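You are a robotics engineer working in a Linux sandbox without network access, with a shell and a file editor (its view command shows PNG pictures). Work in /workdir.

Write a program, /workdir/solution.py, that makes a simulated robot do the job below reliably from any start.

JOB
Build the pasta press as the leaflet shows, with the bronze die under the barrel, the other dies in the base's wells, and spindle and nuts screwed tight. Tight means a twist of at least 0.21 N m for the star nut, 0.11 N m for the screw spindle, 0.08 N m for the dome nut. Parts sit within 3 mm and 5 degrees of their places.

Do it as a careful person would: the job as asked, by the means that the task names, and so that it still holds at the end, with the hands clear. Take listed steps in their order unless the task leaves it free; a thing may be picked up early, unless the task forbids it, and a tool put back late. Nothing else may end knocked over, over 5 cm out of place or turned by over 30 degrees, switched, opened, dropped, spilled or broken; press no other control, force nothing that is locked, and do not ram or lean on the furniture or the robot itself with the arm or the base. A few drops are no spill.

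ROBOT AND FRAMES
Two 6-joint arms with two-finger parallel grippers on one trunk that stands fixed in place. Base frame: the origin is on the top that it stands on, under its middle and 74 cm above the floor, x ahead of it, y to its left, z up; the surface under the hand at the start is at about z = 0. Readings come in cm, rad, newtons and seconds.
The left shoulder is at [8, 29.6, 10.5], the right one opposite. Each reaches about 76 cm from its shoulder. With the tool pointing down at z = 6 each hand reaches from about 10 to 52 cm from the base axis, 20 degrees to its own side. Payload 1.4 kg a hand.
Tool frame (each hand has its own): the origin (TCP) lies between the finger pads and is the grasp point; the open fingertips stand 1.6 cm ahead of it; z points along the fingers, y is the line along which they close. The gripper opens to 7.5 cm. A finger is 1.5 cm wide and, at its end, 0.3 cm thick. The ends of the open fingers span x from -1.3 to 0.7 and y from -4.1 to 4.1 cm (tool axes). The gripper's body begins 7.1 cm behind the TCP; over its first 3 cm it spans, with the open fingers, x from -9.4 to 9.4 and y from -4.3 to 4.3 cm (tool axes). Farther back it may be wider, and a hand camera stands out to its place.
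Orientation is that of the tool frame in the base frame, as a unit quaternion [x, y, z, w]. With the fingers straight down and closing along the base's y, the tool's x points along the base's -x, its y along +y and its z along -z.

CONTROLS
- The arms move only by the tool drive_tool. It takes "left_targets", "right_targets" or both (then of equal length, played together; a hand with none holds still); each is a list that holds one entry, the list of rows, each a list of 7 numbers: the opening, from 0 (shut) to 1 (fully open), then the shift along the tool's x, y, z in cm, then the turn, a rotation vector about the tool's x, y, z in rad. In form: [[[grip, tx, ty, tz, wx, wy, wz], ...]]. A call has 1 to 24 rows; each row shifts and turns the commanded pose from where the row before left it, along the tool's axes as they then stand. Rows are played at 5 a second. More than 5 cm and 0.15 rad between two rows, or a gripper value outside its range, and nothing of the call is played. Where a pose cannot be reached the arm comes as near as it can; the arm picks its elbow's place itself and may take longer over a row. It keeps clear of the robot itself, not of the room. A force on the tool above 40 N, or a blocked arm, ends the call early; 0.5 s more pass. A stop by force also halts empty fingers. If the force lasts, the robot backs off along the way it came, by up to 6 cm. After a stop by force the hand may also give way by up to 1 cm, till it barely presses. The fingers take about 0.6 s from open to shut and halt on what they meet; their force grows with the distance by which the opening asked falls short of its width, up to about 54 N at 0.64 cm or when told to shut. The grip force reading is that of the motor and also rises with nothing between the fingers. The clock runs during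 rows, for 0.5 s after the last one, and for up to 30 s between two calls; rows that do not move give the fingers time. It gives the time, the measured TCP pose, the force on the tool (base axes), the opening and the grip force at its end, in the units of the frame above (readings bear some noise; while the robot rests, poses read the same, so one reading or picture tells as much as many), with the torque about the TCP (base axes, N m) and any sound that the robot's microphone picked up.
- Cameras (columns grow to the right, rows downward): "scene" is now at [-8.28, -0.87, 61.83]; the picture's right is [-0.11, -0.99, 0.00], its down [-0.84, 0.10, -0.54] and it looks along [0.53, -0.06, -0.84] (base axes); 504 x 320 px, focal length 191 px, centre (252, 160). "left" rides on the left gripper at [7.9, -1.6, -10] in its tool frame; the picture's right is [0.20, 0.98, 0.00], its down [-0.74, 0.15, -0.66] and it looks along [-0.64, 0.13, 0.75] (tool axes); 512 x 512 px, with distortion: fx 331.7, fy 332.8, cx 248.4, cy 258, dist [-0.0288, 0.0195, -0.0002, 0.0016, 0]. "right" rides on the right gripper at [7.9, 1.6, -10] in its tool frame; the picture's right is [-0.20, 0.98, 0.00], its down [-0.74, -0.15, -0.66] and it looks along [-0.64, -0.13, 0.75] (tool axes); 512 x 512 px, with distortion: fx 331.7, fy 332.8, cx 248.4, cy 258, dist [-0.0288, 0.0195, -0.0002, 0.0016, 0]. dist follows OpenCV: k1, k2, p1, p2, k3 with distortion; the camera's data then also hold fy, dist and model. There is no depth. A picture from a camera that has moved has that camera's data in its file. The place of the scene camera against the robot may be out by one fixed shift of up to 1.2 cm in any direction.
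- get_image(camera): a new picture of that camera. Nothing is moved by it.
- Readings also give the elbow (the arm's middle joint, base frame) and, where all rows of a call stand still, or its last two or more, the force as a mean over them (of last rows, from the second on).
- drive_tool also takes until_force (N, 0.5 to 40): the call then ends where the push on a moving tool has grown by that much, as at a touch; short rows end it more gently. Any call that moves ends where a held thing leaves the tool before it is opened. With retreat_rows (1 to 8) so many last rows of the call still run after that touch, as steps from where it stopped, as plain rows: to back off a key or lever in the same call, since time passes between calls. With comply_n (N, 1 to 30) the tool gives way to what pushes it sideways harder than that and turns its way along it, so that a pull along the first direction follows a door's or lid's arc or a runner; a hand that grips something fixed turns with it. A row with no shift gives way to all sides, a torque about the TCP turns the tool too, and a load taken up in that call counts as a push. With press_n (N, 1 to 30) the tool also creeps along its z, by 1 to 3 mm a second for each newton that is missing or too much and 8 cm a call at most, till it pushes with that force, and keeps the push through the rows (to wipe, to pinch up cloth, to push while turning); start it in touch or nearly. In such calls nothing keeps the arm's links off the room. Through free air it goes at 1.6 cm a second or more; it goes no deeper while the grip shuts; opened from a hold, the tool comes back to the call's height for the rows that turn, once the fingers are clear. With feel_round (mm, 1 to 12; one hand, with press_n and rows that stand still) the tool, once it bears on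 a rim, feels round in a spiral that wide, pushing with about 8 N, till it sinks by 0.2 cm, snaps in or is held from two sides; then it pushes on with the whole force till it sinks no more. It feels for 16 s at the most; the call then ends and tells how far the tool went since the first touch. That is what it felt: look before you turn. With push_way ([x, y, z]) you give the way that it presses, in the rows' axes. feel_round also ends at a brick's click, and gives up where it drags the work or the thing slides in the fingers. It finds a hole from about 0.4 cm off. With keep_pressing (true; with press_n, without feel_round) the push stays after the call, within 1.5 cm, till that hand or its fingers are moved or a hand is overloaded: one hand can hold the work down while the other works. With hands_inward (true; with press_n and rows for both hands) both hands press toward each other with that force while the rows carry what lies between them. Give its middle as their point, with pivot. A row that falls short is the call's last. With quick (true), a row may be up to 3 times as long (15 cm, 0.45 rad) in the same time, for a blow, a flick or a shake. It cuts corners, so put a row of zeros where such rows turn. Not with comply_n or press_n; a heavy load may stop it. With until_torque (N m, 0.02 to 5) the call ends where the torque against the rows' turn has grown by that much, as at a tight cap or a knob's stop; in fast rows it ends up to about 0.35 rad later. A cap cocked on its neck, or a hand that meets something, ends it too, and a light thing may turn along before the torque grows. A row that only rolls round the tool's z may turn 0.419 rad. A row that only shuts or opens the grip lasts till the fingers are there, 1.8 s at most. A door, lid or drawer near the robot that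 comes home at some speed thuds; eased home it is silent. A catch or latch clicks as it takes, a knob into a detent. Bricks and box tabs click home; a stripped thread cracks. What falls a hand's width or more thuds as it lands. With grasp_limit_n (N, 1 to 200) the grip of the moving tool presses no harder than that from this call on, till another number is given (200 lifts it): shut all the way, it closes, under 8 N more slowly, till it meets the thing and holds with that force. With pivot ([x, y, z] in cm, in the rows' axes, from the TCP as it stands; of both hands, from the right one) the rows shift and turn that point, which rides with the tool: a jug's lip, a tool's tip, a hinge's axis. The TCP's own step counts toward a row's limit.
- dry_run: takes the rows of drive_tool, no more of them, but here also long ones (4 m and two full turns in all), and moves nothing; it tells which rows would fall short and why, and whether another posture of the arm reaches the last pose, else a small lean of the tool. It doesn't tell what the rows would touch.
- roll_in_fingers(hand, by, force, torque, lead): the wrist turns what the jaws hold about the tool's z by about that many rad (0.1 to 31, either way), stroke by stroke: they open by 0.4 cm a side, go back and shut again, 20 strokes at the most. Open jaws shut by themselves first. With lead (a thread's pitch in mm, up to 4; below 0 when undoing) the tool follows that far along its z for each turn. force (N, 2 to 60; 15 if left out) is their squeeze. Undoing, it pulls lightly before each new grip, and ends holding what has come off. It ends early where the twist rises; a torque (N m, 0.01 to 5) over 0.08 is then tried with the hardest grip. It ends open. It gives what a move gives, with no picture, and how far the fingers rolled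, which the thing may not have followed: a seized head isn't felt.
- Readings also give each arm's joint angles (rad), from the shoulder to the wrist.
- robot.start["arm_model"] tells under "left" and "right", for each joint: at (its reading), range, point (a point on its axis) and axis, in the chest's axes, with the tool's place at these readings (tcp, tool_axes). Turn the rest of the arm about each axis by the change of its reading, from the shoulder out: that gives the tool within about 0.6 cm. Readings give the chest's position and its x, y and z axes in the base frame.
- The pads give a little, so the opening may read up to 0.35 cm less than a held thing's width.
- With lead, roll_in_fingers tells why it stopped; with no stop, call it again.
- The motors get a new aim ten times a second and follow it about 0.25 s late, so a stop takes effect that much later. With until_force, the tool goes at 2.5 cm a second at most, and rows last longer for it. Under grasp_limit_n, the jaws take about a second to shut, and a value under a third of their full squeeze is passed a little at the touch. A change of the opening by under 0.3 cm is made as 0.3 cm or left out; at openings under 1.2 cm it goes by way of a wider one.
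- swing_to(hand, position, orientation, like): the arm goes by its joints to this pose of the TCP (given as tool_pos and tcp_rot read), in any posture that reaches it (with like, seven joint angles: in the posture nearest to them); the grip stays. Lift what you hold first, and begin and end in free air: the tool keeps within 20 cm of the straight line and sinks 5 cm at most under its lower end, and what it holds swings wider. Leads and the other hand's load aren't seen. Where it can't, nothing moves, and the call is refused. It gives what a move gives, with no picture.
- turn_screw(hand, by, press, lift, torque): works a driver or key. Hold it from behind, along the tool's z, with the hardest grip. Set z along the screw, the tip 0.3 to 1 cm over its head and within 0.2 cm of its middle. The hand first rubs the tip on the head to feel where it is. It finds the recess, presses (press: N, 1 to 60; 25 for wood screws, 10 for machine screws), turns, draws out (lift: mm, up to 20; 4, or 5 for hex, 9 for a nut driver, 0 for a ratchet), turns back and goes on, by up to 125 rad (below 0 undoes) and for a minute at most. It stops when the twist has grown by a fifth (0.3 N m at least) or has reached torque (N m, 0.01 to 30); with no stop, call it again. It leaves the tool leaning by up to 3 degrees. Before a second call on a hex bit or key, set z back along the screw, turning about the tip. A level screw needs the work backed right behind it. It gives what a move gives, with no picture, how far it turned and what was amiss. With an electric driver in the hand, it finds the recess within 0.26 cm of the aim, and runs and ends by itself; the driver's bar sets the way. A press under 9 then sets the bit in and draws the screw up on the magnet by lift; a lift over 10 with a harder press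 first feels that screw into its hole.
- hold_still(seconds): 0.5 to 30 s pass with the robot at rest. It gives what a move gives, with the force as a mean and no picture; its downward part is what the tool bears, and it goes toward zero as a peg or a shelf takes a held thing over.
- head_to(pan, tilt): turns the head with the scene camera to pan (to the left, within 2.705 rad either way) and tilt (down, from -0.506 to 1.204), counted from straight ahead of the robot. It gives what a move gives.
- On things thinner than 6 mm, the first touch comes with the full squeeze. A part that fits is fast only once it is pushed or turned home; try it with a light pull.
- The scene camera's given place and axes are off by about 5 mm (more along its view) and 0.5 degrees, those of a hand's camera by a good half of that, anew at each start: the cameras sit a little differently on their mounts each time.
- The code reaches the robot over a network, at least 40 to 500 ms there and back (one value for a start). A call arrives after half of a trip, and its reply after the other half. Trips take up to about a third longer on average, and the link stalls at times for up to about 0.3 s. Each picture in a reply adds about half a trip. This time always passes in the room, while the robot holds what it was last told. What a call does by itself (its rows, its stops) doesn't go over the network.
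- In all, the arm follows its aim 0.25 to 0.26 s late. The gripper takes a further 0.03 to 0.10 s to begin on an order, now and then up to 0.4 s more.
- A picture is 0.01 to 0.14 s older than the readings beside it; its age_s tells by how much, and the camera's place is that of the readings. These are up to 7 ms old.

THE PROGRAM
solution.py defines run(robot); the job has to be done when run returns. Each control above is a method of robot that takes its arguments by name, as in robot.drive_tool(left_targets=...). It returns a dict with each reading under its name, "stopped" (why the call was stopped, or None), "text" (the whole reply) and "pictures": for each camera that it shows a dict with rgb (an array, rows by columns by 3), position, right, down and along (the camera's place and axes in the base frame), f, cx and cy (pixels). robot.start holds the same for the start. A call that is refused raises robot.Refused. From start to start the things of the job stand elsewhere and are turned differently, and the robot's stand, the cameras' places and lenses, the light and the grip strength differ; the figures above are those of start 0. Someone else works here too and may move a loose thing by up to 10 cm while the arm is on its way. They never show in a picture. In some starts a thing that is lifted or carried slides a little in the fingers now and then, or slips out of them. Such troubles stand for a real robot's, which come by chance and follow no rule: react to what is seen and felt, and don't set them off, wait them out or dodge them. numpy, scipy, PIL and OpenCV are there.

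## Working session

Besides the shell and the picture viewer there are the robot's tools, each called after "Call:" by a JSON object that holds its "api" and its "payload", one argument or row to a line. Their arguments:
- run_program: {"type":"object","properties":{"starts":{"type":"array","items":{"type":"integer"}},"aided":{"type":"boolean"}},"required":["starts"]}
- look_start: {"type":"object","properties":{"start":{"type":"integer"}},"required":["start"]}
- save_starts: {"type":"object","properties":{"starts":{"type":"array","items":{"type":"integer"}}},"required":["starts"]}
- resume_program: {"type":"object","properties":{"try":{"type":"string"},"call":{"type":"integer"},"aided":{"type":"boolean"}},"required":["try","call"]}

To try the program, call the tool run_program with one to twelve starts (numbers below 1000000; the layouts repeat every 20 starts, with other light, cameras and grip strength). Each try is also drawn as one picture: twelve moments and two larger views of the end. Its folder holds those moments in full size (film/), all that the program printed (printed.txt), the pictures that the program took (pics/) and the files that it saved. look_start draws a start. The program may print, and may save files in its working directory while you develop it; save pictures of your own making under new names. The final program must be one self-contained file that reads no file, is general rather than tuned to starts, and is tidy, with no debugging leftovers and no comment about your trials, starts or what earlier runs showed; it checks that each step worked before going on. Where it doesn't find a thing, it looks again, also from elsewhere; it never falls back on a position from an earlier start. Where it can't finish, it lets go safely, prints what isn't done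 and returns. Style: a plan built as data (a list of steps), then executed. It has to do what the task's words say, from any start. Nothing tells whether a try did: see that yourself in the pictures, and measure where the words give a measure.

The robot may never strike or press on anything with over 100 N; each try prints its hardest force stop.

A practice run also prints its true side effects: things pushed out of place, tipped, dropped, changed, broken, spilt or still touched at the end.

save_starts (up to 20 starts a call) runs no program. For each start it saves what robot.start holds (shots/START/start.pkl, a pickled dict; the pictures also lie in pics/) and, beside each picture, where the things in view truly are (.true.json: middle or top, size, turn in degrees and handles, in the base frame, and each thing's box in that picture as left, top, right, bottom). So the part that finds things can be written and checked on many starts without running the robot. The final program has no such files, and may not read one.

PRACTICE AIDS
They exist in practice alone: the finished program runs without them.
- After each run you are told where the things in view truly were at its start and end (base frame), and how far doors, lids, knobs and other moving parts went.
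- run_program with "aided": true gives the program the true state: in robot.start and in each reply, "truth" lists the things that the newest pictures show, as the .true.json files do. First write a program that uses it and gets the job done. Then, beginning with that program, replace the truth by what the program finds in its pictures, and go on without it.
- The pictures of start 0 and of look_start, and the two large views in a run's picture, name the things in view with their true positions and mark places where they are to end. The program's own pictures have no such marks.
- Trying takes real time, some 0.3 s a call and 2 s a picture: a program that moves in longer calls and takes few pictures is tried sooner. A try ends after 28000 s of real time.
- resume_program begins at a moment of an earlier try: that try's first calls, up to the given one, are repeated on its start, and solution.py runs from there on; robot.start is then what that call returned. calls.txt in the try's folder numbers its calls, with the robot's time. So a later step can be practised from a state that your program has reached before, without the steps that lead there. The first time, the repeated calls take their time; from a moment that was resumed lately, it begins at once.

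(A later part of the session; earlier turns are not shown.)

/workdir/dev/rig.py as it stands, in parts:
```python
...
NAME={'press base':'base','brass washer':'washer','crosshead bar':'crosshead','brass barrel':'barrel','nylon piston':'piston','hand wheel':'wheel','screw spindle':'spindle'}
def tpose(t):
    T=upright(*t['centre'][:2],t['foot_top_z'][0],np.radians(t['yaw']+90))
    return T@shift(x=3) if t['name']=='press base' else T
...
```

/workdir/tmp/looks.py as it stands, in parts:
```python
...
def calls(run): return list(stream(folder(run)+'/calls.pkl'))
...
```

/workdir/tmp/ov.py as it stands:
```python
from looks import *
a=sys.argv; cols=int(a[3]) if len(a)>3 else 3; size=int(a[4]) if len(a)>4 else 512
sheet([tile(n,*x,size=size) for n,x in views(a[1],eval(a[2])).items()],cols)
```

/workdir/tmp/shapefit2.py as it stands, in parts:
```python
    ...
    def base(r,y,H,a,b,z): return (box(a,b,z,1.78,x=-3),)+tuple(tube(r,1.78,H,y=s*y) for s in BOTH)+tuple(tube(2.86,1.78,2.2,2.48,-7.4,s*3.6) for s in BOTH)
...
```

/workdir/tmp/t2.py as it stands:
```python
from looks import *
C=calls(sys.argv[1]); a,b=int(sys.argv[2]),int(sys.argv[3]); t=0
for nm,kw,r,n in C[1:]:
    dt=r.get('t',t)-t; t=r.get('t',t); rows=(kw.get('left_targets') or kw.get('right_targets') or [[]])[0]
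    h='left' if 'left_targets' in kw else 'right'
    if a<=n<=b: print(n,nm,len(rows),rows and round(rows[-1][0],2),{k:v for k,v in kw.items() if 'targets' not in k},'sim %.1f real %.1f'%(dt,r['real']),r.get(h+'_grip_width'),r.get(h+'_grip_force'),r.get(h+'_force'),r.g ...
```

```bash
cd /workdir; (cd tmp; nohup nice python3 b6.py 029_start143,029_start166 > w/b6.txt 2>&1 &); awk '$1>=284 && $1<=352' runs/029_start143/log.txt | grep -v "option\|sight" | cut -c1-230; cd tmp; python3 t2.py 029_start143 305 335
```

```text
 284  625.6    look left right base 0.96 d0.7; die plate 0.98 d0.7; barrel 0.89 d0.7; white die 0.74 d0.7; piston 0.85 d1.1
 284  625.6 check [ 0.03 -0.01  0.  ]
 284  625.6 TRUE piston [0.   0.05 9.6 ] tilt 0 wanted [0.04 0.02 9.55]
 284  625.6 SAVED 8 real 1526 cpu 100
 284  625.6 STEP 8 long pillar
 284  625.6 grasp left 0.43 55 False
 286  634.1    travel left [-0.4 -0.1 -0.0 mm -0.3 0.1 -0.0 deg]
 287  634.1    look left long pillar 0.97 d0.5
 290  637.1    look left rack 0.96 d0.9; long pillar 0.98 d0.4
 291  639.9    approach [0.5  0.38 2.84]
 292  642.4    approach [-0.92  0.52 -1.38]
 293  644.8    approach [ 0.21  0.21 -2.09]
 294  645.9 gripped 1.88 off [1.5 0.2 1.5 mm 0.1 0.1 -0.1 deg]
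 297  655.8    travel right [-0.4 -0.6 0.3 mm -0.2 -0.2 -0.1 deg]
 299  662.7    travel left [4.1 1.7 0.7 mm -0.5 0.9 0.6 deg]
 301  669.6    travel right [-2.5 -5.2 -1.1 mm 0.9 -0.8 -0.8 deg]
 303  669.6    look left right base 0.90 d1.2; die plate 0.88 d1.2; barrel 0.74 d1.2; leaflet 1.00 d1.0; long pillar 0.97 d1.2
 304  673.0    approach [ 0.11  1.05 -2.05]
 305  675.4    approach [-1.11  1.   -1.13]
 306  677.9    approach [-0.44 -0.6  -0.91]
 308  677.9    slack long pillar 0.74 149 0.85 150 True
 308  677.9    slack long pillar 0.74 149 0.84 150 False
 308  677.9    look left right base 0.86 d0.6; die plate 0.89 d0.6; barrel 0.76 d0.6; leaflet 1.00 d0.4; long pillar 0.99 d1.3
 308  677.9 miss [1.1 -1.2 -1.3 mm 0.5 -2.2 -0.1 deg] sd [0.4 0.5 0.4 mm 0.3 0.4 1.0 deg]
 309  681.5    approach [0.19 0.49 0.4 ]
 311  681.5    look left right base 0.91 d0.4; die plate 0.90 d0.4; barrel 0.74 d0.4; leaflet 1.00 d0.3; long pillar 0.97 d0.3
 311  681.5 miss [-0.4 0.0 -0.0 mm -0.1 0.2 0.2 deg] sd [0.4 0.5 0.3 mm 0.3 0.3 1.0 deg]
 312  684.4 in -0.06
 314  684.4    look left right base 0.94 d0.4; die plate 0.93 d0.4; barrel 0.73 d0.4; leaflet 1.00 d0.3; long pillar 0.96 d0.2
 314  684.4 seen [0.1 0.1 -1.0 mm 0.2 -0.1 0.2 deg]
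 315  689.2 STOPPED stopped in row 14 (left hand): the force on the tool changed by as much as was asked; the commanded pose now lies on the row's line, as far along as the tool got
 315  689.2 TROUBLE the left arm stopped in row 14 (left hand): the force on the tool changed by as much as was asked; the commanded pose now lies on the row's line, as far along as the tool got
 315  689.2 SAVED 8 real 1706 cpu 104
 319  699.3    travel left [1.8 0.7 -0.5 mm -0.1 0.3 -0.2 deg]
 321  705.9    travel right [4.3 -4.1 -3.1 mm 0.8 -0.0 0.7 deg]
 322  705.9    look scene rack 0.91 d0.2; base 0.82 d0.3; die plate 0.78 d0.3; crosshead 0.89 d0.2; wheel 0.86 d0.2; barrel 0.84 d0.3; piston 0.89 d0.3; white die 0.94 d0.2; steel die 0.98 d0.2; star nut 0.76 d0.3; spindle 0.83 d0
 324  713.4    travel left [4.0 0.0 0.1 mm -0.5 0.8 0.6 deg]
 326  721.1    travel right [5.7 -0.7 -3.5 mm 1.1 0.6 0.9 deg]
 328  721.1    look left right base 0.94 d1.6; die plate 0.81 d1.6; barrel 0.81 d1.6; leaflet 0.98 d1.5; long pillar 0.90 d4.2
 329  724.6    approach [-1.78  8.1  -7.56]
 330  727.1    approach [-2.66  8.05 -7.43]
 331  729.5    approach [-2.32  7.73 -7.21]
 333  729.5    look left right base 0.92 d1.1; die plate 0.83 d1.1; barrel 0.83 d1.1; leaflet 0.99 d1.1; long pillar 0.96 d0.3
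 333  729.5 miss [-8.5 8.5 -8.7 mm 2.5 2.5 0.3 deg] sd [0.4 0.9 0.4 mm 0.3 0.3 1.0 deg]
 334  732.8    approach [-2.06  7.89 -8.04]
 335  735.3    approach [  6.05 -16.45  16.81]
 336  737.7    approach [ 1.77 -9.69  9.51]
 338  737.7    look left right base 0.95 d0.9; die plate 0.83 d0.9; barrel 0.82 d0.9; leaflet 1.00 d0.8; long pillar 0.96 d0.2
 338  737.7 miss [7.9 -11.0 10.2 mm -2.9 -2.1 -0.7 deg] sd [0.4 0.7 0.4 mm 0.2 0.2 1.0 deg]
 339  741.1    approach [ 0.97 -6.    4.7 ]
 340  743.5    approach [-0.35 -0.99  2.07]
 341  746.0    approach [ 0.28 -0.51  0.27]
 343  746.0    look left right base 0.95 d0.4; die plate 0.80 d0.4; barrel 0.83 d0.4; leaflet 1.00 d0.4; long pillar 1.00 d0.2
 343  746.0 miss [0.7 -0.6 0.0 mm -0.4 -0.0 0.1 deg] sd [0.3 0.7 0.3 mm 0.2 0.2 1.0 deg]
 344  748.9 in 0.07
 346  748.9    look left right base 0.97 d0.7; die plate 0.84 d0.7; barrel 0.81 d0.7; leaflet 0.98 d0.6; long pillar 0.96 d0.3
 346  748.9 seen [-0.5 0.0 1.3 mm -0.3 0.4 0.3 deg]
 348  757.0 down [0.8 0.6 0.3 mm 0.4 -0.2 0.1 deg]
 352  761.3    look left right base 1.00 d1.2; die plate 0.86 d1.2; barrel 0.99 d1.2; leaflet 0.89 d1.0; long pillar 0.97 d1.5
 352  761.3 check [ 0.05 -0.04  0.  ]
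 352  761.3 TRUE long pillar [-0.01 -6.25  8.7 ] tilt 0 wanted [ 0.  -6.2  8.7]
 352  761.3 SAVED 9 real 1971 cpu 110
 352  761.3 STEP 9 long pillar
 352  761.3 grasp left 0.45 55 False
305 drive_tool 9 0.0 {} sim 2.4 real 5.7 1.87 57.5 [2.2, -3.4, 4.1] [0.09, 0.11, -0.08]
306 drive_tool 9 0.0 {} sim 2.5 real 6.6 1.87 57.5 [3.0, -3.5, 4.4] [0.12, 0.07, -0.07]
307 get_image 0 [] {'camera': 'left'} sim 0.0 real 1.8 None None None None
308 get_image 0 [] {'camera': 'right'} sim 0.0 real 2.6 None None None None
309 drive_tool 9 0.0 {} sim 3.6 real 8.9 1.87 56.8 [2.5, -2.4, 2.7] [0.09, 0.06, -0.13]
310 get_image 0 [] {'camera': 'left'} sim 0.0 real 1.8 None None None None
311 get_image 0 [] {'camera': 'right'} sim 0.0 real 1.9 None None None None
312 drive_tool 7 0.0 {} sim 2.9 real 8.0 1.87 57.6 [2.7, -4.7, 3.4] [0.11, 0.1, -0.06]
313 get_image 0 [] {'camera': 'left'} sim 0.0 real 2.0 None None None None
314 get_image 0 [] {'camera': 'right'} sim 0.0 real 2.7 None None None None
315 drive_tool 21 0.0 {'until_force': 15} sim 4.8 real 21.6 1.8 56.8 [-1.0, 3.1, -1.8] [0.05, -0.08, 0.06]
316 drive_tool 2 0.0 {} sim 1.1 real 5.8 1.8 56.6 [-1.1, 4.5, -5.1] [-0.07, -0.1, 0.04]
317 drive_tool 10 0.0 {} sim 2.6 real 13.4 1.8 56.8 [-2.1, 3.8, -6.2] [-0.03, -0.05, 0.03]
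318 swing_to 0 [] {'hand': 'left', 'position': [31.42, 2.58, 29.27], 'orientation': [0.1033, 0.8528, -0.1145, 0.4989], 'like': [1.0315236238198946, -0.20756382397717946, 0.0, 1.669130725940001, 0.7061893261515361, 2.1651354923505575, 0.4781701362549429]} sim 0.9 real 2.8 7.45 0.0 [0.2, 0.6, -0.6] [0.02, -0.01, 0.01]
319 drive_tool 24 0.0 {} sim 5.5 real 18.1 1.8 57.3 [2.6, 0.1, 2.5] [0.07, -0.08, 0.06]
320 drive_tool 24 1.0 {} sim 5.6 real 16.1 7.45 0.1 [1.4, -0.2, 3.4] [0.03, -0.07, 0.05]
321 drive_tool 2 1.0 {} sim 1.0 real 2.8 7.45 0.0 [2.1, -0.1, 3.2] [-0.01, -0.06, 0.09]
322 get_image 0 [] {'camera': 'scene'} sim 0.0 real 1.2 None None None None
323 drive_tool 24 0.0 {} sim 6.5 real 15.8 1.8 56.9 [2.3, -2.4, 3.8] [0.11, 0.08, -0.09]
324 drive_tool 2 0.0 {} sim 1.0 real 2.4 1.8 57.0 [2.8, -4.1, 5.5] [0.08, 0.08, -0.1]
325 drive_tool 24 1.0 {} sim 5.8 real 13.8 7.45 0.0 [-4.7, 0.2, -6.3] [-0.1, -0.05, -0.09]
326 drive_tool 6 1.0 {} sim 1.9 real 4.9 7.45 0.0 [-5.0, -0.9, -6.5] [-0.11, -0.05, -0.07]
327 get_image 0 [] {'camera': 'left'} sim 0.0 real 1.6 None None None None
328 get_image 0 [] {'camera': 'right'} sim 0.0 real 1.9 None None None None
329 drive_tool 10 0.0 {} sim 3.5 real 13.3 1.8 56.5 [0.9, -1.8, 4.3] [0.25, 0.16, -0.12]
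330 drive_tool 9 0.0 {} sim 2.5 real 14.3 1.8 57.0 [1.6, -1.4, 4.0] [0.27, 0.17, -0.09]
331 drive_tool 9 0.0 {} sim 2.4 real 15.6 1.8 57.5 [-1.2, -0.6, 3.0] [0.34, 0.28, -0.09]
332 get_image 0 [] {'camera': 'left'} sim 0.0 real 1.7 None None None None
333 get_image 0 [] {'camera': 'right'} sim 0.0 real 2.5 None None None None
334 drive_tool 9 0.0 {} sim 3.3 real 13.9 1.8 56.4 [-1.7, 0.3, 4.1] [0.39, 0.28, -0.1]
335 drive_tool 9 0.0 {} sim 2.5 real 7.4 1.8 57.3 [2.2, -3.8, 3.9] [0.12, 0.03, -0.02]
```

```bash
cd /workdir/tmp; cat > b7.py <<'E'
from looks import *
run,a,b,name=sys.argv[1],int(sys.argv[2]),int(sys.argv[3]),sys.argv[4]; np.set_printoptions(precision=2,suppress=True,linewidth=200); base=None
for nm,kw,r,n in calls(run):
    for t in r.get('truth',[]):
        if t['name']=='press base': base=tpose(t); bt=t['tilt']
    if a<=n<=b: print(n,nm,r.get('left_tool_pos'),r.get('right_tool_pos'),base[:3,3],bt,[((inv(base)@tpose(t))[:3,3],t['tilt']) for t in r.get('truth',[]) if NAME.get(t['name'],t['name'])==name])
E
python3 b7.py 029_start143 311 347 "long pillar" | cut -c1-220; python3 ov.py 029_start143 "[313,314,322,327,328,333]" 3 512
```

```text
311 get_image None None [30.6   7.85  0.  ] 0 [(array([-0.11, -6.15, 22.2 ]), 0), (array([14.52, 23.7 ,  0.8 ]), 0)]
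312 drive_tool [30.59, 2.43, 26.41] [30.63, -9.12, 28.33] [30.6   7.85  0.  ] 0 [(array([-0.11, -6.25, 20.7 ]), 0), (array([14.52, 23.7 ,  0.8 ]), 0)]
313 get_image None None [30.6   7.85  0.  ] 0 [(array([-0.11, -6.25, 20.7 ]), 0), (array([14.52, 23.7 ,  0.8 ]), 0)]
314 get_image None None [30.6   7.85  0.  ] 0 [(array([-0.11, -6.25, 20.7 ]), 0), (array([14.52, 23.7 ,  0.8 ]), 0)]
315 drive_tool [31.27, 2.6, 25.19] [30.64, -9.14, 28.35] [30.6   7.85  0.  ] 0 [(array([ 0.29, -6.06, 19.7 ]), 5), (array([14.52, 23.7 ,  0.8 ]), 0)]
316 drive_tool [31.22, 2.68, 25.23] [30.64, -9.14, 28.35] [30.6   7.85  0.  ] 0 [(array([ 0.2 , -5.96, 19.7 ]), 5), (array([14.52, 23.7 ,  0.8 ]), 0)]
317 drive_tool [31.29, 2.64, 28.77] [30.64, -9.14, 28.35] [30.6   7.85  0.  ] 0 [(array([ 0.09, -6.05, 23.2 ]), 6), (array([14.52, 23.7 ,  0.8 ]), 0)]
318 swing_to [31.27, 2.7, 28.72] [30.64, -9.14, 28.35] [30.6   7.85  0.  ] 0 [(array([ 0.1 , -5.95, 23.2 ]), 6), (array([14.52, 23.7 ,  0.8 ]), 0)]
319 drive_tool [21.82, 41.98, 25.93] [30.64, -9.14, 28.35] [30.6   7.85  0.  ] 0 [(array([-9.19, 34.91, 20.1 ]), 26), (array([14.52, 23.7 ,  0.8 ]), 0)]
320 drive_tool [21.78, 41.91, 25.85] [22.38, -41.34, 25.98] [30.6   7.85  0.  ] 0 [(array([-9.19, 34.81, 20.  ]), 26), (array([14.52, 23.7 ,  0.8 ]), 0)]
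321 drive_tool [21.77, 41.91, 25.84] [21.31, -42.08, 25.96] [30.6   7.85  0.  ] 0 [(array([-9.19, 34.81, 20.  ]), 26), (array([14.52, 23.7 ,  0.8 ]), 0)]
322 get_image None None [30.6   7.85  0.  ] 0 [(array([-9.19, 34.81, 20.  ]), 26), (array([14.52, 23.7 ,  0.8 ]), 0)]
323 drive_tool [30.44, 2.63, 29.52] [21.25, -42.12, 25.89] [30.6   7.85  0.  ] 0 [(array([-0.7 , -5.84, 23.7 ]), 14), (array([14.52, 23.7 ,  0.8 ]), 0)]
324 drive_tool [30.46, 2.68, 28.45] [21.25, -42.12, 25.89] [30.6   7.85  0.  ] 0 [(array([-0.7 , -5.84, 22.7 ]), 14), (array([14.52, 23.7 ,  0.8 ]), 0)]
325 drive_tool [30.46, 2.66, 28.54] [34.21, -16.98, 27.02] [30.6   7.85  0.  ] 0 [(array([-0.7 , -5.84, 22.7 ]), 14), (array([14.52, 23.7 ,  0.8 ]), 0)]
326 drive_tool [30.46, 2.66, 28.53] [32.64, -8.18, 26.88] [30.6   7.85  0.  ] 0 [(array([-0.7 , -5.84, 22.7 ]), 14), (array([14.52, 23.7 ,  0.8 ]), 0)]
327 get_image None None [30.6   7.85  0.  ] 0 [(array([-0.7 , -5.84, 22.7 ]), 14), (array([14.52, 23.7 ,  0.8 ]), 0)]
328 get_image None None [30.6   7.85  0.  ] 0 [(array([-0.7 , -5.84, 22.7 ]), 14), (array([14.52, 23.7 ,  0.8 ]), 0)]
329 drive_tool [30.57, 3.14, 26.89] [32.65, -8.12, 26.97] [30.6   7.85  0.  ] 0 [(array([-0.39, -5.25, 21.4 ]), 4), (array([14.52, 23.7 ,  0.8 ]), 0)]
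330 drive_tool [30.49, 3.13, 26.9] [32.65, -8.1, 26.99] [30.6   7.85  0.  ] 0 [(array([-0.39, -5.25, 21.4 ]), 4), (array([14.52, 23.7 ,  0.8 ]), 0)]
331 drive_tool [30.52, 3.1, 26.92] [32.65, -8.08, 27.01] [30.6   7.85  0.  ] 0 [(array([-0.39, -5.25, 21.4 ]), 4), (array([14.52, 23.7 ,  0.8 ]), 0)]
332 get_image None None [30.6   7.85  0.  ] 0 [(array([-0.39, -5.25, 21.4 ]), 4), (array([14.52, 23.7 ,  0.8 ]), 0)]
333 get_image None None [30.6   7.85  0.  ] 0 [(array([-0.39, -5.25, 21.4 ]), 4), (array([14.52, 23.7 ,  0.8 ]), 0)]
334 drive_tool [30.54, 3.12, 26.96] [32.64, -8.06, 27.03] [30.6   7.85  0.  ] 0 [(array([-0.29, -5.25, 21.5 ]), 4), (array([14.52, 23.7 ,  0.8 ]), 0)]
335 drive_tool [31.4, 0.62, 29.37] [32.64, -8.05, 27.04] [30.6   7.85  0.  ] 0 [(array([ 0.46, -7.96, 23.9 ]), 6), (array([14.52, 23.7 ,  0.8 ]), 0)]
336 drive_tool [30.95, 1.32, 28.64] [32.64, -8.03, 27.06] [30.6   7.85  0.  ] 0 [(array([-0.03, -7.25, 23.2 ]), 3), (array([14.52, 23.7 ,  0.8 ]), 0)]
337 get_image None None [30.6   7.85  0.  ] 0 [(array([-0.03, -7.25, 23.2 ]), 3), (array([14.52, 23.7 ,  0.8 ]), 0)]
338 get_image None None [30.6   7.85  0.  ] 0 [(array([-0.03, -7.25, 23.2 ]), 3), (array([14.52, 23.7 ,  0.8 ]), 0)]
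339 drive_tool [30.94, 1.68, 28.14] [32.64, -8.02, 27.08] [30.6   7.85  0.  ] 0 [(array([-0.02, -6.85, 22.7 ]), 2), (array([14.52, 23.7 ,  0.8 ]), 0)]
340 drive_tool [30.8, 2.19, 27.88] [32.61, -8.0, 27.09] [30.6   7.85  0.  ] 0 [(array([-0.11, -6.35, 22.5 ]), 0), (array([14.52, 23.7 ,  0.8 ]), 0)]
341 drive_tool [30.86, 2.24, 27.7] [32.61, -7.99, 27.1] [30.6   7.85  0.  ] 0 [(array([-0.11, -6.25, 22.3 ]), 0), (array([14.52, 23.7 ,  0.8 ]), 0)]
342 get_image None None [30.6   7.85  0.  ] 0 [(array([-0.11, -6.25, 22.3 ]), 0), (array([14.52, 23.7 ,  0.8 ]), 0)]
343 get_image None None [30.6   7.85  0.  ] 0 [(array([-0.11, -6.25, 22.3 ]), 0), (array([14.52, 23.7 ,  0.8 ]), 0)]
344 drive_tool [30.83, 2.27, 26.36] [32.61, -7.98, 27.11] [30.6   7.85  0.  ] 0 [(array([-0.11, -6.25, 21.  ]), 0), (array([14.52, 23.7 ,  0.8 ]), 0)]
345 get_image None None [30.6   7.85  0.  ] 0 [(array([-0.11, -6.25, 21.  ]), 0), (array([14.52, 23.7 ,  0.8 ]), 0)]
346 get_image None None [30.6   7.85  0.  ] 0 [(array([-0.11, -6.25, 21.  ]), 0), (array([14.52, 23.7 ,  0.8 ]), 0)]
347 drive_tool [30.75, 2.31, 15.32] [32.62, -7.95, 27.14] [30.6   7.85  0.  ] 0 [(array([-0.01, -6.15, 10.  ]), 1), (array([14.52, 23.7 ,  0.8 ]), 0)]
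```

View /workdir/tmp/m0.png

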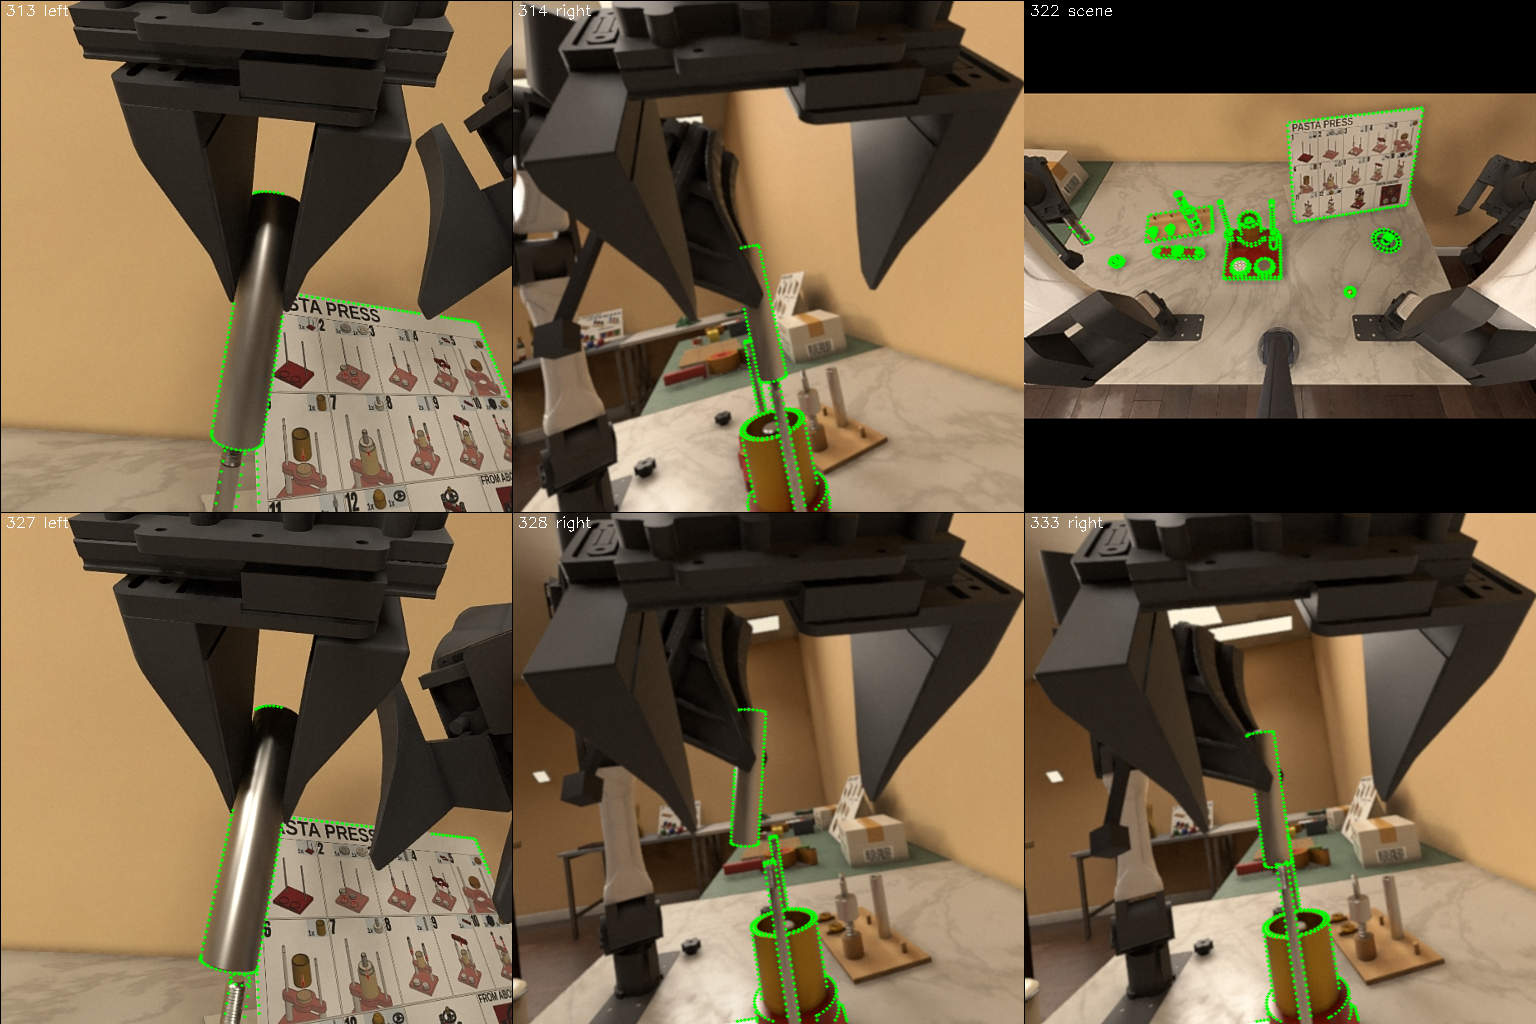

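```bash
cd /workdir/tmp; python3 - <<'E'
from looks import *
for nm,kw,r,n in calls('029_start143'):
    if n==315: print(r['text'][:900]); print(kw['left_targets'][0][:3])
E
cat w/b6.txt; cd ..; grep -h "slack" runs/029_start*/log.txt | cut -c1-100; grep -c . runs/029_start166/log.txt; awk '$1>=461' runs/029_start166/log.txt | cut -c1-200 | head; grep -h "TROUBLE" runs/029_start166/log.txt runs/027*/log.txt | cut -c1-150
```

```text
t: 689.2
left_tool_pos: [31.27, 2.6, 25.19]
left_tcp_rot: [0.099, 0.85, -0.118, 0.503]
left_force: [-1.0, 3.1, -1.8]
left_wrist_torque: [0.05, -0.08, 0.06]
left_grip_width: 1.8
left_grip_force: 56.8
left_joint angles: [1.031, -0.25, 0.0, 1.866, 0.552, 2.164, 0.478]
left_elbow: [3.7, 33.9, 36.1]
right_tool_pos: [30.64, -9.14, 28.35]
right_tcp_rot: [-0.615, 0.645, 0.306, 0.334]
right_force: [0.4, -0.4, 0.6]
right_wrist_torque: [-0.02, 0.02, 0.0]
right_grip_width: 7.45
right_grip_force: 0.0
right_joint angles: [0.4, -0.099, 0.0, 1.449, 1.239, 0.764, -0.883]
right_elbow: [5.4, -30.2, 36.79]
left joints allow a turn about the tool's z of: [2.618, -1.571]
chest position: [0.01, -0.0, 10.49]
chest axes: [[1.0, 0.0, 0.0], [0.0, 1.0, 0.0], [0.0, 0.0, 1.0]]
head pan, tilt: [0.0, 1.028]
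stopped in row 14 (left hand): the force on the tool changed by as much as was asked; the commanded pose now lies
[[0.0, 0.49, -0.01, 0.33, 0.0019, 0.0016, -0.0001], [0.0, 0.49, 0.0, 0.34, 0.002, 0.0016, -0.0002], [0.0, 0.49, -0.0, 0.33, 0.0019, 0.0016, -0.0001]]
  35  121.2    slack white die 0.74 205 0.74 204 False
  35  121.2    slack white die 0.74 205 0.74 201 False
 308  677.9    slack long pillar 0.74 149 0.85 150 True
 308  677.9    slack long pillar 0.74 149 0.84 150 False
 183  402.1    slack crosshead 0.14 337 0.14 333 False
601
 461  946.1    look left crosshead 0.87 d0.5; washer 0.79 d0.5; long pillar 0.95 d0.5; leaflet 0.98 d0.5; star nut 0.88 d0.5
 461  946.1 check [ 0.02 -0.05  0.  ] -0.14
 461  946.1 TRUE star nut [-21.07  34.55   0.  ] tilt 0 wanted [ 0.  -6.2 20.2]
 461  946.1 SAVED 14 real 3747 cpu 115
 461  946.1 STEP 14 star nut
 183  402.1 TROUBLE the crosshead is not where it should be
 356  708.6 TROUBLE the star nut does not go in
 132  257.9 TROUBLE the white die does not go in
 251  425.0 TROUBLE the white die does not go in
 295  514.4 TROUBLE the white die does not sit right
 353  630.6 TROUBLE the steel die does not sit right
 358  646.7 TROUBLE no hand can bring the steel die to its place
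 359  646.7 TROUBLE no hand can bring the steel die to its place
 360  646.7 TROUBLE no hand can bring the steel die to its place
 135  371.9 TROUBLE the white die does not go in
 281  633.7 TROUBLE the white die does not go in
 344  795.4 TROUBLE the left arm stopped in row 9 (left hand): the held thing left the tool; the commanded pose is now the measured one
 692 1539.0 TROUBLE the right arm fell short
 701 1564.2 TROUBLE the right arm fell short
 710 1591.4 TROUBLE the right arm fell short
 719 1617.4 TROUBLE the right arm fell short
 290  686.8 TROUBLE the bronze die does not sit right
 294  705.3 TROUBLE no hand can bring the bronze die to its place
 295  705.3 TROUBLE no hand can bring the bronze die to its place
 296  705.3 TROUBLE no hand can bring the bronze die to its place
 221  500.6 TROUBLE the short pillar does not sit right
```

```bash
cd /workdir/tmp; cat t2.py; python3 t2.py 029_start166 376 412 | cut -c1-170;  python3 t2.py 029_start166 436 461 | cut -c1-170; cat w/b6.txt
```

```text
from looks import *
C=calls(sys.argv[1]); a,b=int(sys.argv[2]),int(sys.argv[3]); t=0
for nm,kw,r,n in C[1:]:
    dt=r.get('t',t)-t; t=r.get('t',t); rows=(kw.get('left_targets') or kw.get('right_targets') or [[]])[0]
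    h='left' if 'left_targets' in kw else 'right'
    if a<=n<=b: print(n,nm,len(rows),rows and round(rows[-1][0],2),{k:v for k,v in kw.items() if 'targets' not in k},'sim %.1f real %.1f'%(dt,r['real']),r.get(h+'_grip_width'),r.get(h+'_grip_force'),r.get(h+'_force'),r.get(h+'_wrist_torque'))
376 drive_tool 3 0.0 {} sim 2.1 real 10.3 2.77 54.8 [5.6, -6.0, 7.2] [0.12, 0.53, 0.02]
377 drive_tool 12 0.0 {'quick': False, 'until_torque': 0.24} sim 3.4 real 24.9 2.77 55.6 [-3.7, 2.9, -4.5] [0.02, 0.46, 0.08]
378 drive_tool 2 0.49 {} sim 1.1 real 4.8 3.67 0.1 [-4.0, 2.5, -4.9] [-0.01, -0.05, 0.1]
379 get_image 0 [] {'camera': 'left'} sim 0.0 real 2.1 None None None None
380 get_image 0 [] {'camera': 'right'} sim 0.0 real 1.9 None None None None
381 drive_tool 24 1.0 {} sim 6.8 real 10.2 7.49 0.0 [1.9, -1.1, 2.9] [0.0, -0.14, 0.09]
382 drive_tool 6 1.0 {} sim 1.8 real 2.3 7.49 0.1 [1.8, -1.2, 3.8] [-0.07, -0.07, 0.05]
383 drive_tool 24 0.63 {} sim 5.7 real 10.3 4.68 0.1 [-2.4, 7.9, -7.2] [-0.09, 0.03, -0.08]
384 drive_tool 10 0.63 {} sim 2.6 real 4.6 4.68 0.0 [-1.6, -0.4, 3.6] [0.09, 0.0, 0.05]
385 get_image 0 [] {'camera': 'left'} sim 0.0 real 1.6 None None None None
386 drive_tool 6 0.63 {'quick': True} sim 2.7 real 4.3 4.68 0.1 [1.7, -7.4, 5.3] [0.08, -0.02, 0.05]
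387 drive_tool 1 0.0 {} sim 1.3 real 7.6 2.81 54.9 [3.6, -8.3, 6.0] [0.3, 0.46, 0.09]
388 drive_tool 10 0.0 {'quick': True, 'until_torque': 0.36} sim 2.7 real 29.0 2.81 55.1 [-6.7, 0.5, 0.3] [0.36, 0.15, 0.12]
389 drive_tool 12 0.63 {'quick': True} sim 3.2 real 17.2 4.68 0.1 [3.3, -7.2, 5.1] [0.08, 0.03, 0.05]
390 drive_tool 1 0.0 {} sim 1.3 real 8.8 3.04 54.9 [3.1, -7.3, 6.2] [0.32, 0.0, 0.09]
391 drive_tool 10 0.0 {'quick': True, 'until_torque': 0.36} sim 2.6 real 21.9 2.96 54.2 [-5.5, 1.3, 0.3] [0.09, 0.12, 0.1]
392 drive_tool 12 0.63 {'quick': True} sim 3.2 real 16.7 4.68 0.1 [2.2, -7.3, 5.8] [0.06, 0.0, 0.06]
393 drive_tool 1 0.0 {} sim 1.3 real 6.8 3.2 54.9 [3.4, -7.0, 5.2] [0.31, 0.16, 0.04]
394 drive_tool 10 0.0 {'quick': True, 'until_torque': 0.36} sim 2.9 real 23.7 3.2 55.0 [-5.7, 2.2, 0.9] [0.23, 0.49, 0.11]
395 drive_tool 12 0.63 {'quick': True} sim 3.2 real 18.1 4.68 0.0 [2.7, -7.6, 5.9] [0.06, 0.04, 0.08]
396 drive_tool 1 0.0 {} sim 1.2 real 7.3 3.12 55.4 [1.7, -5.2, 1.1] [0.14, 0.02, 0.1]
397 drive_tool 10 0.0 {'quick': True, 'until_torque': 0.36} sim 2.7 real 23.4 3.12 54.6 [-6.7, 1.2, 0.1] [0.08, 0.14, 0.09]
398 drive_tool 12 0.63 {'quick': True} sim 3.2 real 16.3 4.72 0.0 [1.9, -6.9, 5.1] [0.1, -0.01, 0.03]
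399 drive_tool 1 0.0 {} sim 1.3 real 7.8 2.77 55.3 [2.2, -6.8, 5.2] [-0.01, -0.01, 0.08]
400 drive_tool 10 0.0 {'quick': True, 'until_torque': 0.36} sim 2.6 real 22.4 2.77 54.8 [-4.6, 1.2, -0.5] [0.6, 0.35, 0.13]
401 drive_tool 12 0.63 {'quick': True} sim 3.2 real 17.1 4.68 0.1 [2.5, -7.0, 5.4] [0.08, 0.0, 0.08]
402 drive_tool 1 0.0 {} sim 0.8 real 4.1 3.16 55.2 [3.0, -4.3, 3.9] [0.04, -0.03, 0.07]
403 drive_tool 10 0.0 {'quick': True, 'until_torque': 0.36} sim 2.6 real 20.3 3.16 55.0 [-5.5, 0.2, 0.4] [0.32, 0.26, 0.1]
404 get_image 0 [] {'camera': 'left'} sim 0.0 real 2.9 None None None None
405 drive_tool 12 0.63 {'quick': True} sim 3.6 real 17.8 4.64 0.1 [2.5, -6.6, 5.1] [0.06, 0.0, 0.05]
406 drive_tool 1 0.0 {} sim 0.8 real 3.8 3.16 55.0 [1.6, -4.7, 3.6] [0.14, -0.1, 0.09]
407 drive_tool 10 0.0 {'quick': True, 'until_torque': 0.36} sim 2.8 real 26.3 3.16 54.9 [-6.9, 1.3, 0.0] [0.2, 0.12, 0.12]
408 drive_tool 13 0.63 {'quick': True} sim 3.4 real 17.5 4.64 0.1 [3.7, -6.7, 5.1] [0.08, -0.03, 0.05]
409 drive_tool 1 0.0 {} sim 0.8 real 5.2 3.0 55.0 [0.3, -2.0, -0.6] [0.03, -0.11, 0.06]
410 drive_tool 10 0.0 {'quick': True, 'until_torque': 0.36} sim 2.6 real 27.3 2.81 54.7 [-4.8, 1.2, 0.6] [0.32, 0.2, 0.09]
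411 drive_tool 12 0.63 {'quick': True} sim 3.4 real 22.8 4.68 0.2 [2.9, -5.8, 4.8] [0.07, -0.04, 0.07]
412 drive_tool 1 0.0 {} sim 0.8 real 4.6 3.08 55.1 [2.3, -6.4, 5.1] [0.1, 0.02, 0.1]
436 drive_tool 12 0.63 {'quick': True} sim 3.2 real 19.1 4.72 0.0 [2.4, -7.2, 4.4] [0.09, 0.0, 0.06]
437 drive_tool 1 0.0 {} sim 0.8 real 5.7 2.77 55.0 [2.3, -6.3, 3.8] [0.08, -0.18, 0.09]
438 drive_tool 21 0.0 {'quick': False, 'until_torque': 0.24} sim 4.8 real 56.2 2.77 55.3 [-5.9, 0.5, 0.5] [0.36, 0.38, 0.12]
439 drive_tool 12 0.63 {'quick': True} sim 3.3 real 19.1 4.68 0.0 [1.3, -6.4, 5.7] [0.05, -0.02, 0.05]
440 drive_tool 1 0.0 {} sim 1.3 real 10.6 3.12 55.5 [2.2, -4.5, 2.6] [0.09, 0.04, 0.02]
441 drive_tool 21 0.0 {'quick': False, 'until_torque': 0.24} sim 4.8 real 52.5 3.12 55.1 [-5.7, 0.4, -0.2] [0.26, 0.36, 0.13]
442 get_image 0 [] {'camera': 'left'} sim 0.0 real 2.7 None None None None
443 drive_tool 12 0.63 {'quick': True} sim 3.6 real 26.6 4.72 0.1 [2.5, -6.1, 4.6] [0.09, 0.01, 0.11]
444 drive_tool 1 0.0 {} sim 1.3 real 9.3 3.12 55.1 [2.9, -8.6, 5.9] [0.33, 0.17, 0.04]
445 drive_tool 21 0.0 {'quick': False, 'until_torque': 0.24} sim 4.8 real 50.1 3.08 53.8 [-7.0, 2.0, 0.4] [0.11, 0.04, 0.12]
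446 drive_tool 12 0.63 {'quick': True} sim 3.2 real 19.7 4.72 0.1 [2.9, -5.4, 5.4] [0.07, 0.0, 0.04]
447 drive_tool 1 0.0 {} sim 1.3 real 12.5 2.81 55.3 [-0.3, -1.0, 0.7] [-0.04, -0.11, 0.1]
448 drive_tool 21 0.0 {'quick': False, 'until_torque': 0.24} sim 4.8 real 53.9 2.77 55.2 [-5.1, 1.0, -0.2] [0.44, 0.27, 0.11]
449 drive_tool 13 0.63 {'quick': True} sim 3.4 real 23.4 4.68 0.1 [2.3, -6.4, 5.1] [0.04, 0.04, 0.09]
450 drive_tool 1 0.0 {} sim 1.4 real 11.4 3.12 54.4 [2.7, -5.3, 3.3] [0.11, -0.02, 0.07]
451 drive_tool 21 0.0 {'quick': False, 'until_torque': 0.24} sim 6.3 real 56.0 3.08 54.5 [-7.4, 1.3, -1.1] [0.18, -0.09, 0.36]
452 drive_tool 13 0.63 {'quick': True} sim 3.4 real 14.5 4.72 0.1 [2.5, -6.2, 6.1] [0.08, 0.0, 0.04]
453 drive_tool 1 0.0 {} sim 1.4 real 6.8 3.16 55.3 [3.1, -7.2, 4.1] [0.34, 0.19, 0.14]
454 drive_tool 21 0.0 {'quick': False, 'until_torque': 0.24} sim 1.6 real 12.7 3.16 55.0 [-3.0, 4.4, 0.5] [0.37, 0.07, -0.06]
455 drive_tool 2 0.0 {} sim 1.0 real 7.3 3.16 54.7 [-4.3, 7.7, -2.2] [-0.28, -0.25, -0.08]
456 drive_tool 2 0.0 {} sim 1.0 real 7.4 3.16 54.9 [2.2, -7.5, 5.1] [0.37, 0.27, 0.42]
457 drive_tool 2 0.0 {} sim 1.0 real 6.6 3.16 55.4 [1.6, -7.4, 4.3] [0.34, -0.1, 0.51]
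458 drive_tool 2 0.63 {} sim 1.2 real 3.6 4.68 0.0 [3.8, -5.6, 3.6] [0.08, 0.01, 0.02]
459 drive_tool 10 0.63 {} sim 2.6 real 4.4 4.68 0.0 [-3.2, 6.3, -7.3] [-0.02, -0.05, 0.02]
460 swing_to 0 [] {'hand': 'left', 'position': [36.66, 3.72, 26.43], 'orientation': [-0.0139, 0.9307, -0.0032, 0.3655], 'like': [0.86687450824641, 0.23304530437556764, 0.
461 get_image 0 [] {'camera': 'left'} sim 0.0 real 1.3 None None None None
```

```bash
cd /workdir; cat tmp/w/b6.txt | cut -c1-200; grep -l "left the tool" runs/*/log.txt runs/*/printed.txt runs/*/calls.txt 2>/dev/null; for f in $(grep -l "left the tool" runs/*/log.txt); do echo $f; grep -B7 -A6 "STOPPED.*left the tool" $f | grep -v "approach\|option\|sight" | cut -c1-200; done
```

```text
runs/016_start101/log.txt
runs/027_start142/log.txt
runs/027_start142/printed.txt
runs/016_start101/log.txt
  16   51.8 STEP 0 white die
  16   51.8 direct left 1.49 20.00
  19   60.6    look left barrel 0.92 d1.8; bronze die 0.96 d2.7; white die 0.86 d2.0
  22   64.2    look left barrel 0.89 d0.7; bronze die 0.91 d0.7; white die 0.84 d0.6
  25   71.2 gripped 4.60 off [-2.0 -0.3 -3.3 mm -0.0 -0.5 0.2 deg]
  26   73.2 STOPPED stopped in row 4 (left hand): the held thing left the tool; the commanded pose is now the measured one
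  26   73.2                                 ~~~~~~^^^^^^^^^
  File "/workdir/dev/press.py", line 1513, in do
    self.insert(step, *self.fetch(step))
                       ~~~~~~~~~~^^^^^^
  File "/workdir/dev/press.py", line 1435, in fetch
    self.pick(thing, grasp)
runs/027_start142/log.txt
 336  759.8    look left rack 0.81 d0.4; washer 0.80 d0.5; steel die 0.79 d0.6
 339  767.5 gripped 4.64 off [0.5 0.3 0.3 mm 0.1 0.2 -0.1 deg]
 341  775.0    travel right [-0.4 1.9 -3.3 mm 0.1 -0.7 -0.2 deg]
 341  775.0 blocked
 342  782.9    travel left [4.5 -0.2 -0.0 mm -0.1 1.8 -0.2 deg]
 344  795.4 STOPPED stopped in row 9 (left hand): the held thing left the tool; the commanded pose is now the measured one
 344  795.4 TROUBLE the left arm stopped in row 9 (left hand): the held thing left the tool; the commanded pose is now the measured one
 344  795.4 SAVED 1 real 1294 cpu 146
 350  809.0    travel left [-0.3 0.1 0.1 mm -0.0 0.0 0.1 deg]
 351  809.0    look scene rack 0.84 d0.1; base 0.85 d0.1; die plate 0.91 d0.1; crosshead 0.94 d0.1; wheel 0.85 d0.2; barrel 0.93 d0.2; piston 0.89 d0.2; white die 0.83 d0.1; bronze die 1.00 d0.1; star
```

```bash
cd /workdir/tmp; python3 b7.py 027_start142 338 352 "steel die" | cut -c1-200; python3 t2.py 027_start142 338 347 | cut -c1-150; awk '$1>=344 && $1<=400' ../runs/027_start142/log.txt | grep -v "approach\|option\|sight\|travel" | cut -c1-160 | head -20
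```

```text
338 drive_tool [39.44, 42.33, 2.0] [22.46, -3.03, 11.06] [30.5  7.7  0. ] 0 [(array([ 7.99, 35.  ,  0.  ]), 0)]
339 drive_tool [39.48, 42.35, 2.0] [22.46, -3.03, 11.05] [30.5  7.7  0. ] 0 [(array([ 8.08, 35.01,  0.  ]), 0)]
340 drive_tool [39.16, 42.03, 6.51] [22.44, -3.02, 11.03] [30.5  7.7  0. ] 0 [(array([ 7.59, 34.79,  4.3 ]), 2)]
341 drive_tool [39.16, 42.05, 6.59] [21.94, -41.74, 26.28] [30.5  7.7  0. ] 0 [(array([ 7.59, 34.79,  4.4 ]), 2)]
342 drive_tool [21.71, 41.81, 25.71] [21.81, -41.84, 26.33] [30.5  7.7  0. ] 0 [(array([-9.8 , 34.18, 23.1 ]), 8)]
343 drive_tool [24.51, 4.4, 18.9] [21.78, -41.89, 26.4] [30.5  7.7  0. ] 0 [(array([-5.26, -3.98, 15.9 ]), 15)]
344 drive_tool [22.38, 4.39, 6.48] [21.81, -41.86, 26.41] [30.5  7.7  0. ] 0 [(array([-7.38, -3.65,  1.8 ]), 0)]
345 drive_tool [22.41, 4.4, 6.49] [21.81, -41.86, 26.41] [30.5  7.7  0. ] 0 [(array([-7.38, -3.65,  1.8 ]), 0)]
346 drive_tool [22.39, 4.38, 6.49] [21.81, -41.86, 26.41] [30.5  7.7  0. ] 0 [(array([-7.38, -3.65,  1.8 ]), 0)]
347 drive_tool [22.39, 4.38, 6.5] [21.81, -41.86, 26.41] [30.5  7.7  0. ] 0 [(array([-7.38, -3.65,  1.8 ]), 0)]
348 swing_to [22.43, 4.39, 6.5] [21.81, -41.86, 26.41] [30.5  7.7  0. ] 0 [(array([-7.38, -3.65,  1.8 ]), 0)]
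349 drive_tool [30.37, 32.97, 25.76] [21.81, -41.86, 26.41] [30.5  7.7  0. ] 0 [(array([-7.38, -3.65,  1.8 ]), 0)]
350 drive_tool [22.02, 42.02, 26.01] [21.81, -41.86, 26.41] [30.5  7.7  0. ] 0 [(array([-7.38, -3.65,  1.8 ]), 0)]
351 get_image None None [30.5  7.7  0. ] 0 [(array([-7.38, -3.65,  1.8 ]), 0)]
352 drive_tool [28.62, 10.01, 24.52] [21.81, -41.86, 26.41] [30.5  7.7  0. ] 0 [(array([-7.38, -3.65,  1.8 ]), 0)]
338 drive_tool 9 0.85 {} sim 2.6 real 1.6 6.44 0.1 [-0.5, -0.9, 3.4] [0.0, 0.06, 0.06]
339 drive_tool 2 0.0 {} sim 1.8 real 1.5 4.64 60.2 [-1.8, -1.9, 5.3] [-0.09, 0.07, 0.02]
340 drive_tool 8 0.0 {} sim 2.4 real 3.6 4.64 60.4 [0.1, 0.4, -5.7] [0.04, -0.04, 0.01]
341 drive_tool 21 1.0 {} sim 5.1 real 8.0 7.5 0.2 [1.9, 1.6, -2.7] [0.0, -0.13, 0.02]
342 drive_tool 14 0.0 {} sim 7.9 real 9.2 4.64 59.7 [2.5, -1.1, -6.3] [0.11, -0.09, 0.11]
343 drive_tool 24 0.0 {} sim 9.4 real 14.5 4.62 59.2 [0.6, 1.0, 1.4] [0.04, 0.13, 0.01]
344 drive_tool 9 0.0 {} sim 3.1 real 4.6 0.0 41.2 [-0.1, 0.1, 0.5] [-0.02, 0.0, -0.03]
345 drive_tool 2 0.0 {} sim 1.1 real 1.2 0.0 41.0 [-0.9, 1.2, -0.4] [-0.03, 0.02, -0.03]
346 drive_tool 2 0.75 {} sim 1.6 real 1.3 5.63 0.1 [-0.5, 1.2, -0.9] [-0.02, -0.03, -0.01]
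347 drive_tool 1 0.75 {} sim 1.9 real 1.7 5.63 0.1 [-0.5, 1.3, -0.7] [-0.04, 0.0, -0.03]
 344  795.4 STOPPED stopped in row 9 (left hand): the held thing left the tool; the commanded pose is now the measured one
 344  795.4 TROUBLE the left arm stopped in row 9 (left hand): the held thing left the tool; the commanded pose is now the measured one
 344  795.4 SAVED 1 real 1294 cpu 146
 351  809.0    look scene rack 0.84 d0.1; base 0.85 d0.1; die plate 0.91 d0.1; crosshead 0.94 d0.1; wheel 0.85 d0.2; barrel 0.93 d0.2; piston 0.89 d0.2; white d
 351  809.0 search ['steel die'] [23.79  4.29  2.44]
 354  819.9    look left base 0.76 d1.9; die plate 0.95 d2.0; crosshead 0.93 d1.9; piston 0.74 d2.1; white die 0.87 d1.8; bronze die 0.82 d1.9
 354  819.9 TRUE steel die [-7.38 -3.65  1.8 ] tilt 0 wanted [-7.5 -3.6  1.8]
 354  819.9 SAVED 2 real 1326 cpu 149
 354  819.9 STEP 2 short pillar
 354  819.9 grasp left 0.39 62.00 False
 357  831.2    look left rack 1.00 d1.7; long pillar 0.98 d1.5; long pillar 0.99 d1.7; short pillar 0.91 d1.5
 360  835.1    look left rack 0.87 d0.5; washer 0.80 d0.5; washer 0.68 d0.5; long pillar 0.94 d0.6; long pillar 0.99 d0.5; short pillar 0.90 d0.5
 362  839.8 gripped 1.89 off [-0.1 0.1 0.2 mm -0.1 -0.3 -0.1 deg]
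 367  854.9    look left base 0.88 d2.1; leaflet 1.00 d2.2; short pillar 0.96 d1.0
 368  854.9    look right base 0.93 d1.4; short pillar 0.93 d3.9
 372  863.9    look left base 0.91 d0.3; leaflet 1.00 d0.5; short pillar 0.97 d0.4
 373  863.9    look right base 0.92 d0.2; short pillar 0.96 d0.8
 373  863.9 miss [2.5 1.6 0.2 mm 0.1 -0.1 0.3 deg] sd [0.4 0.4 0.3 mm 0.3 0.4 0.9 deg]
 377  872.9    look left base 0.91 d0.2; leaflet 1.00 d0.4; short pillar 0.97 d0.3
 378  872.9    look right base 0.93 d0.2; short pillar 0.95 d0.4
```

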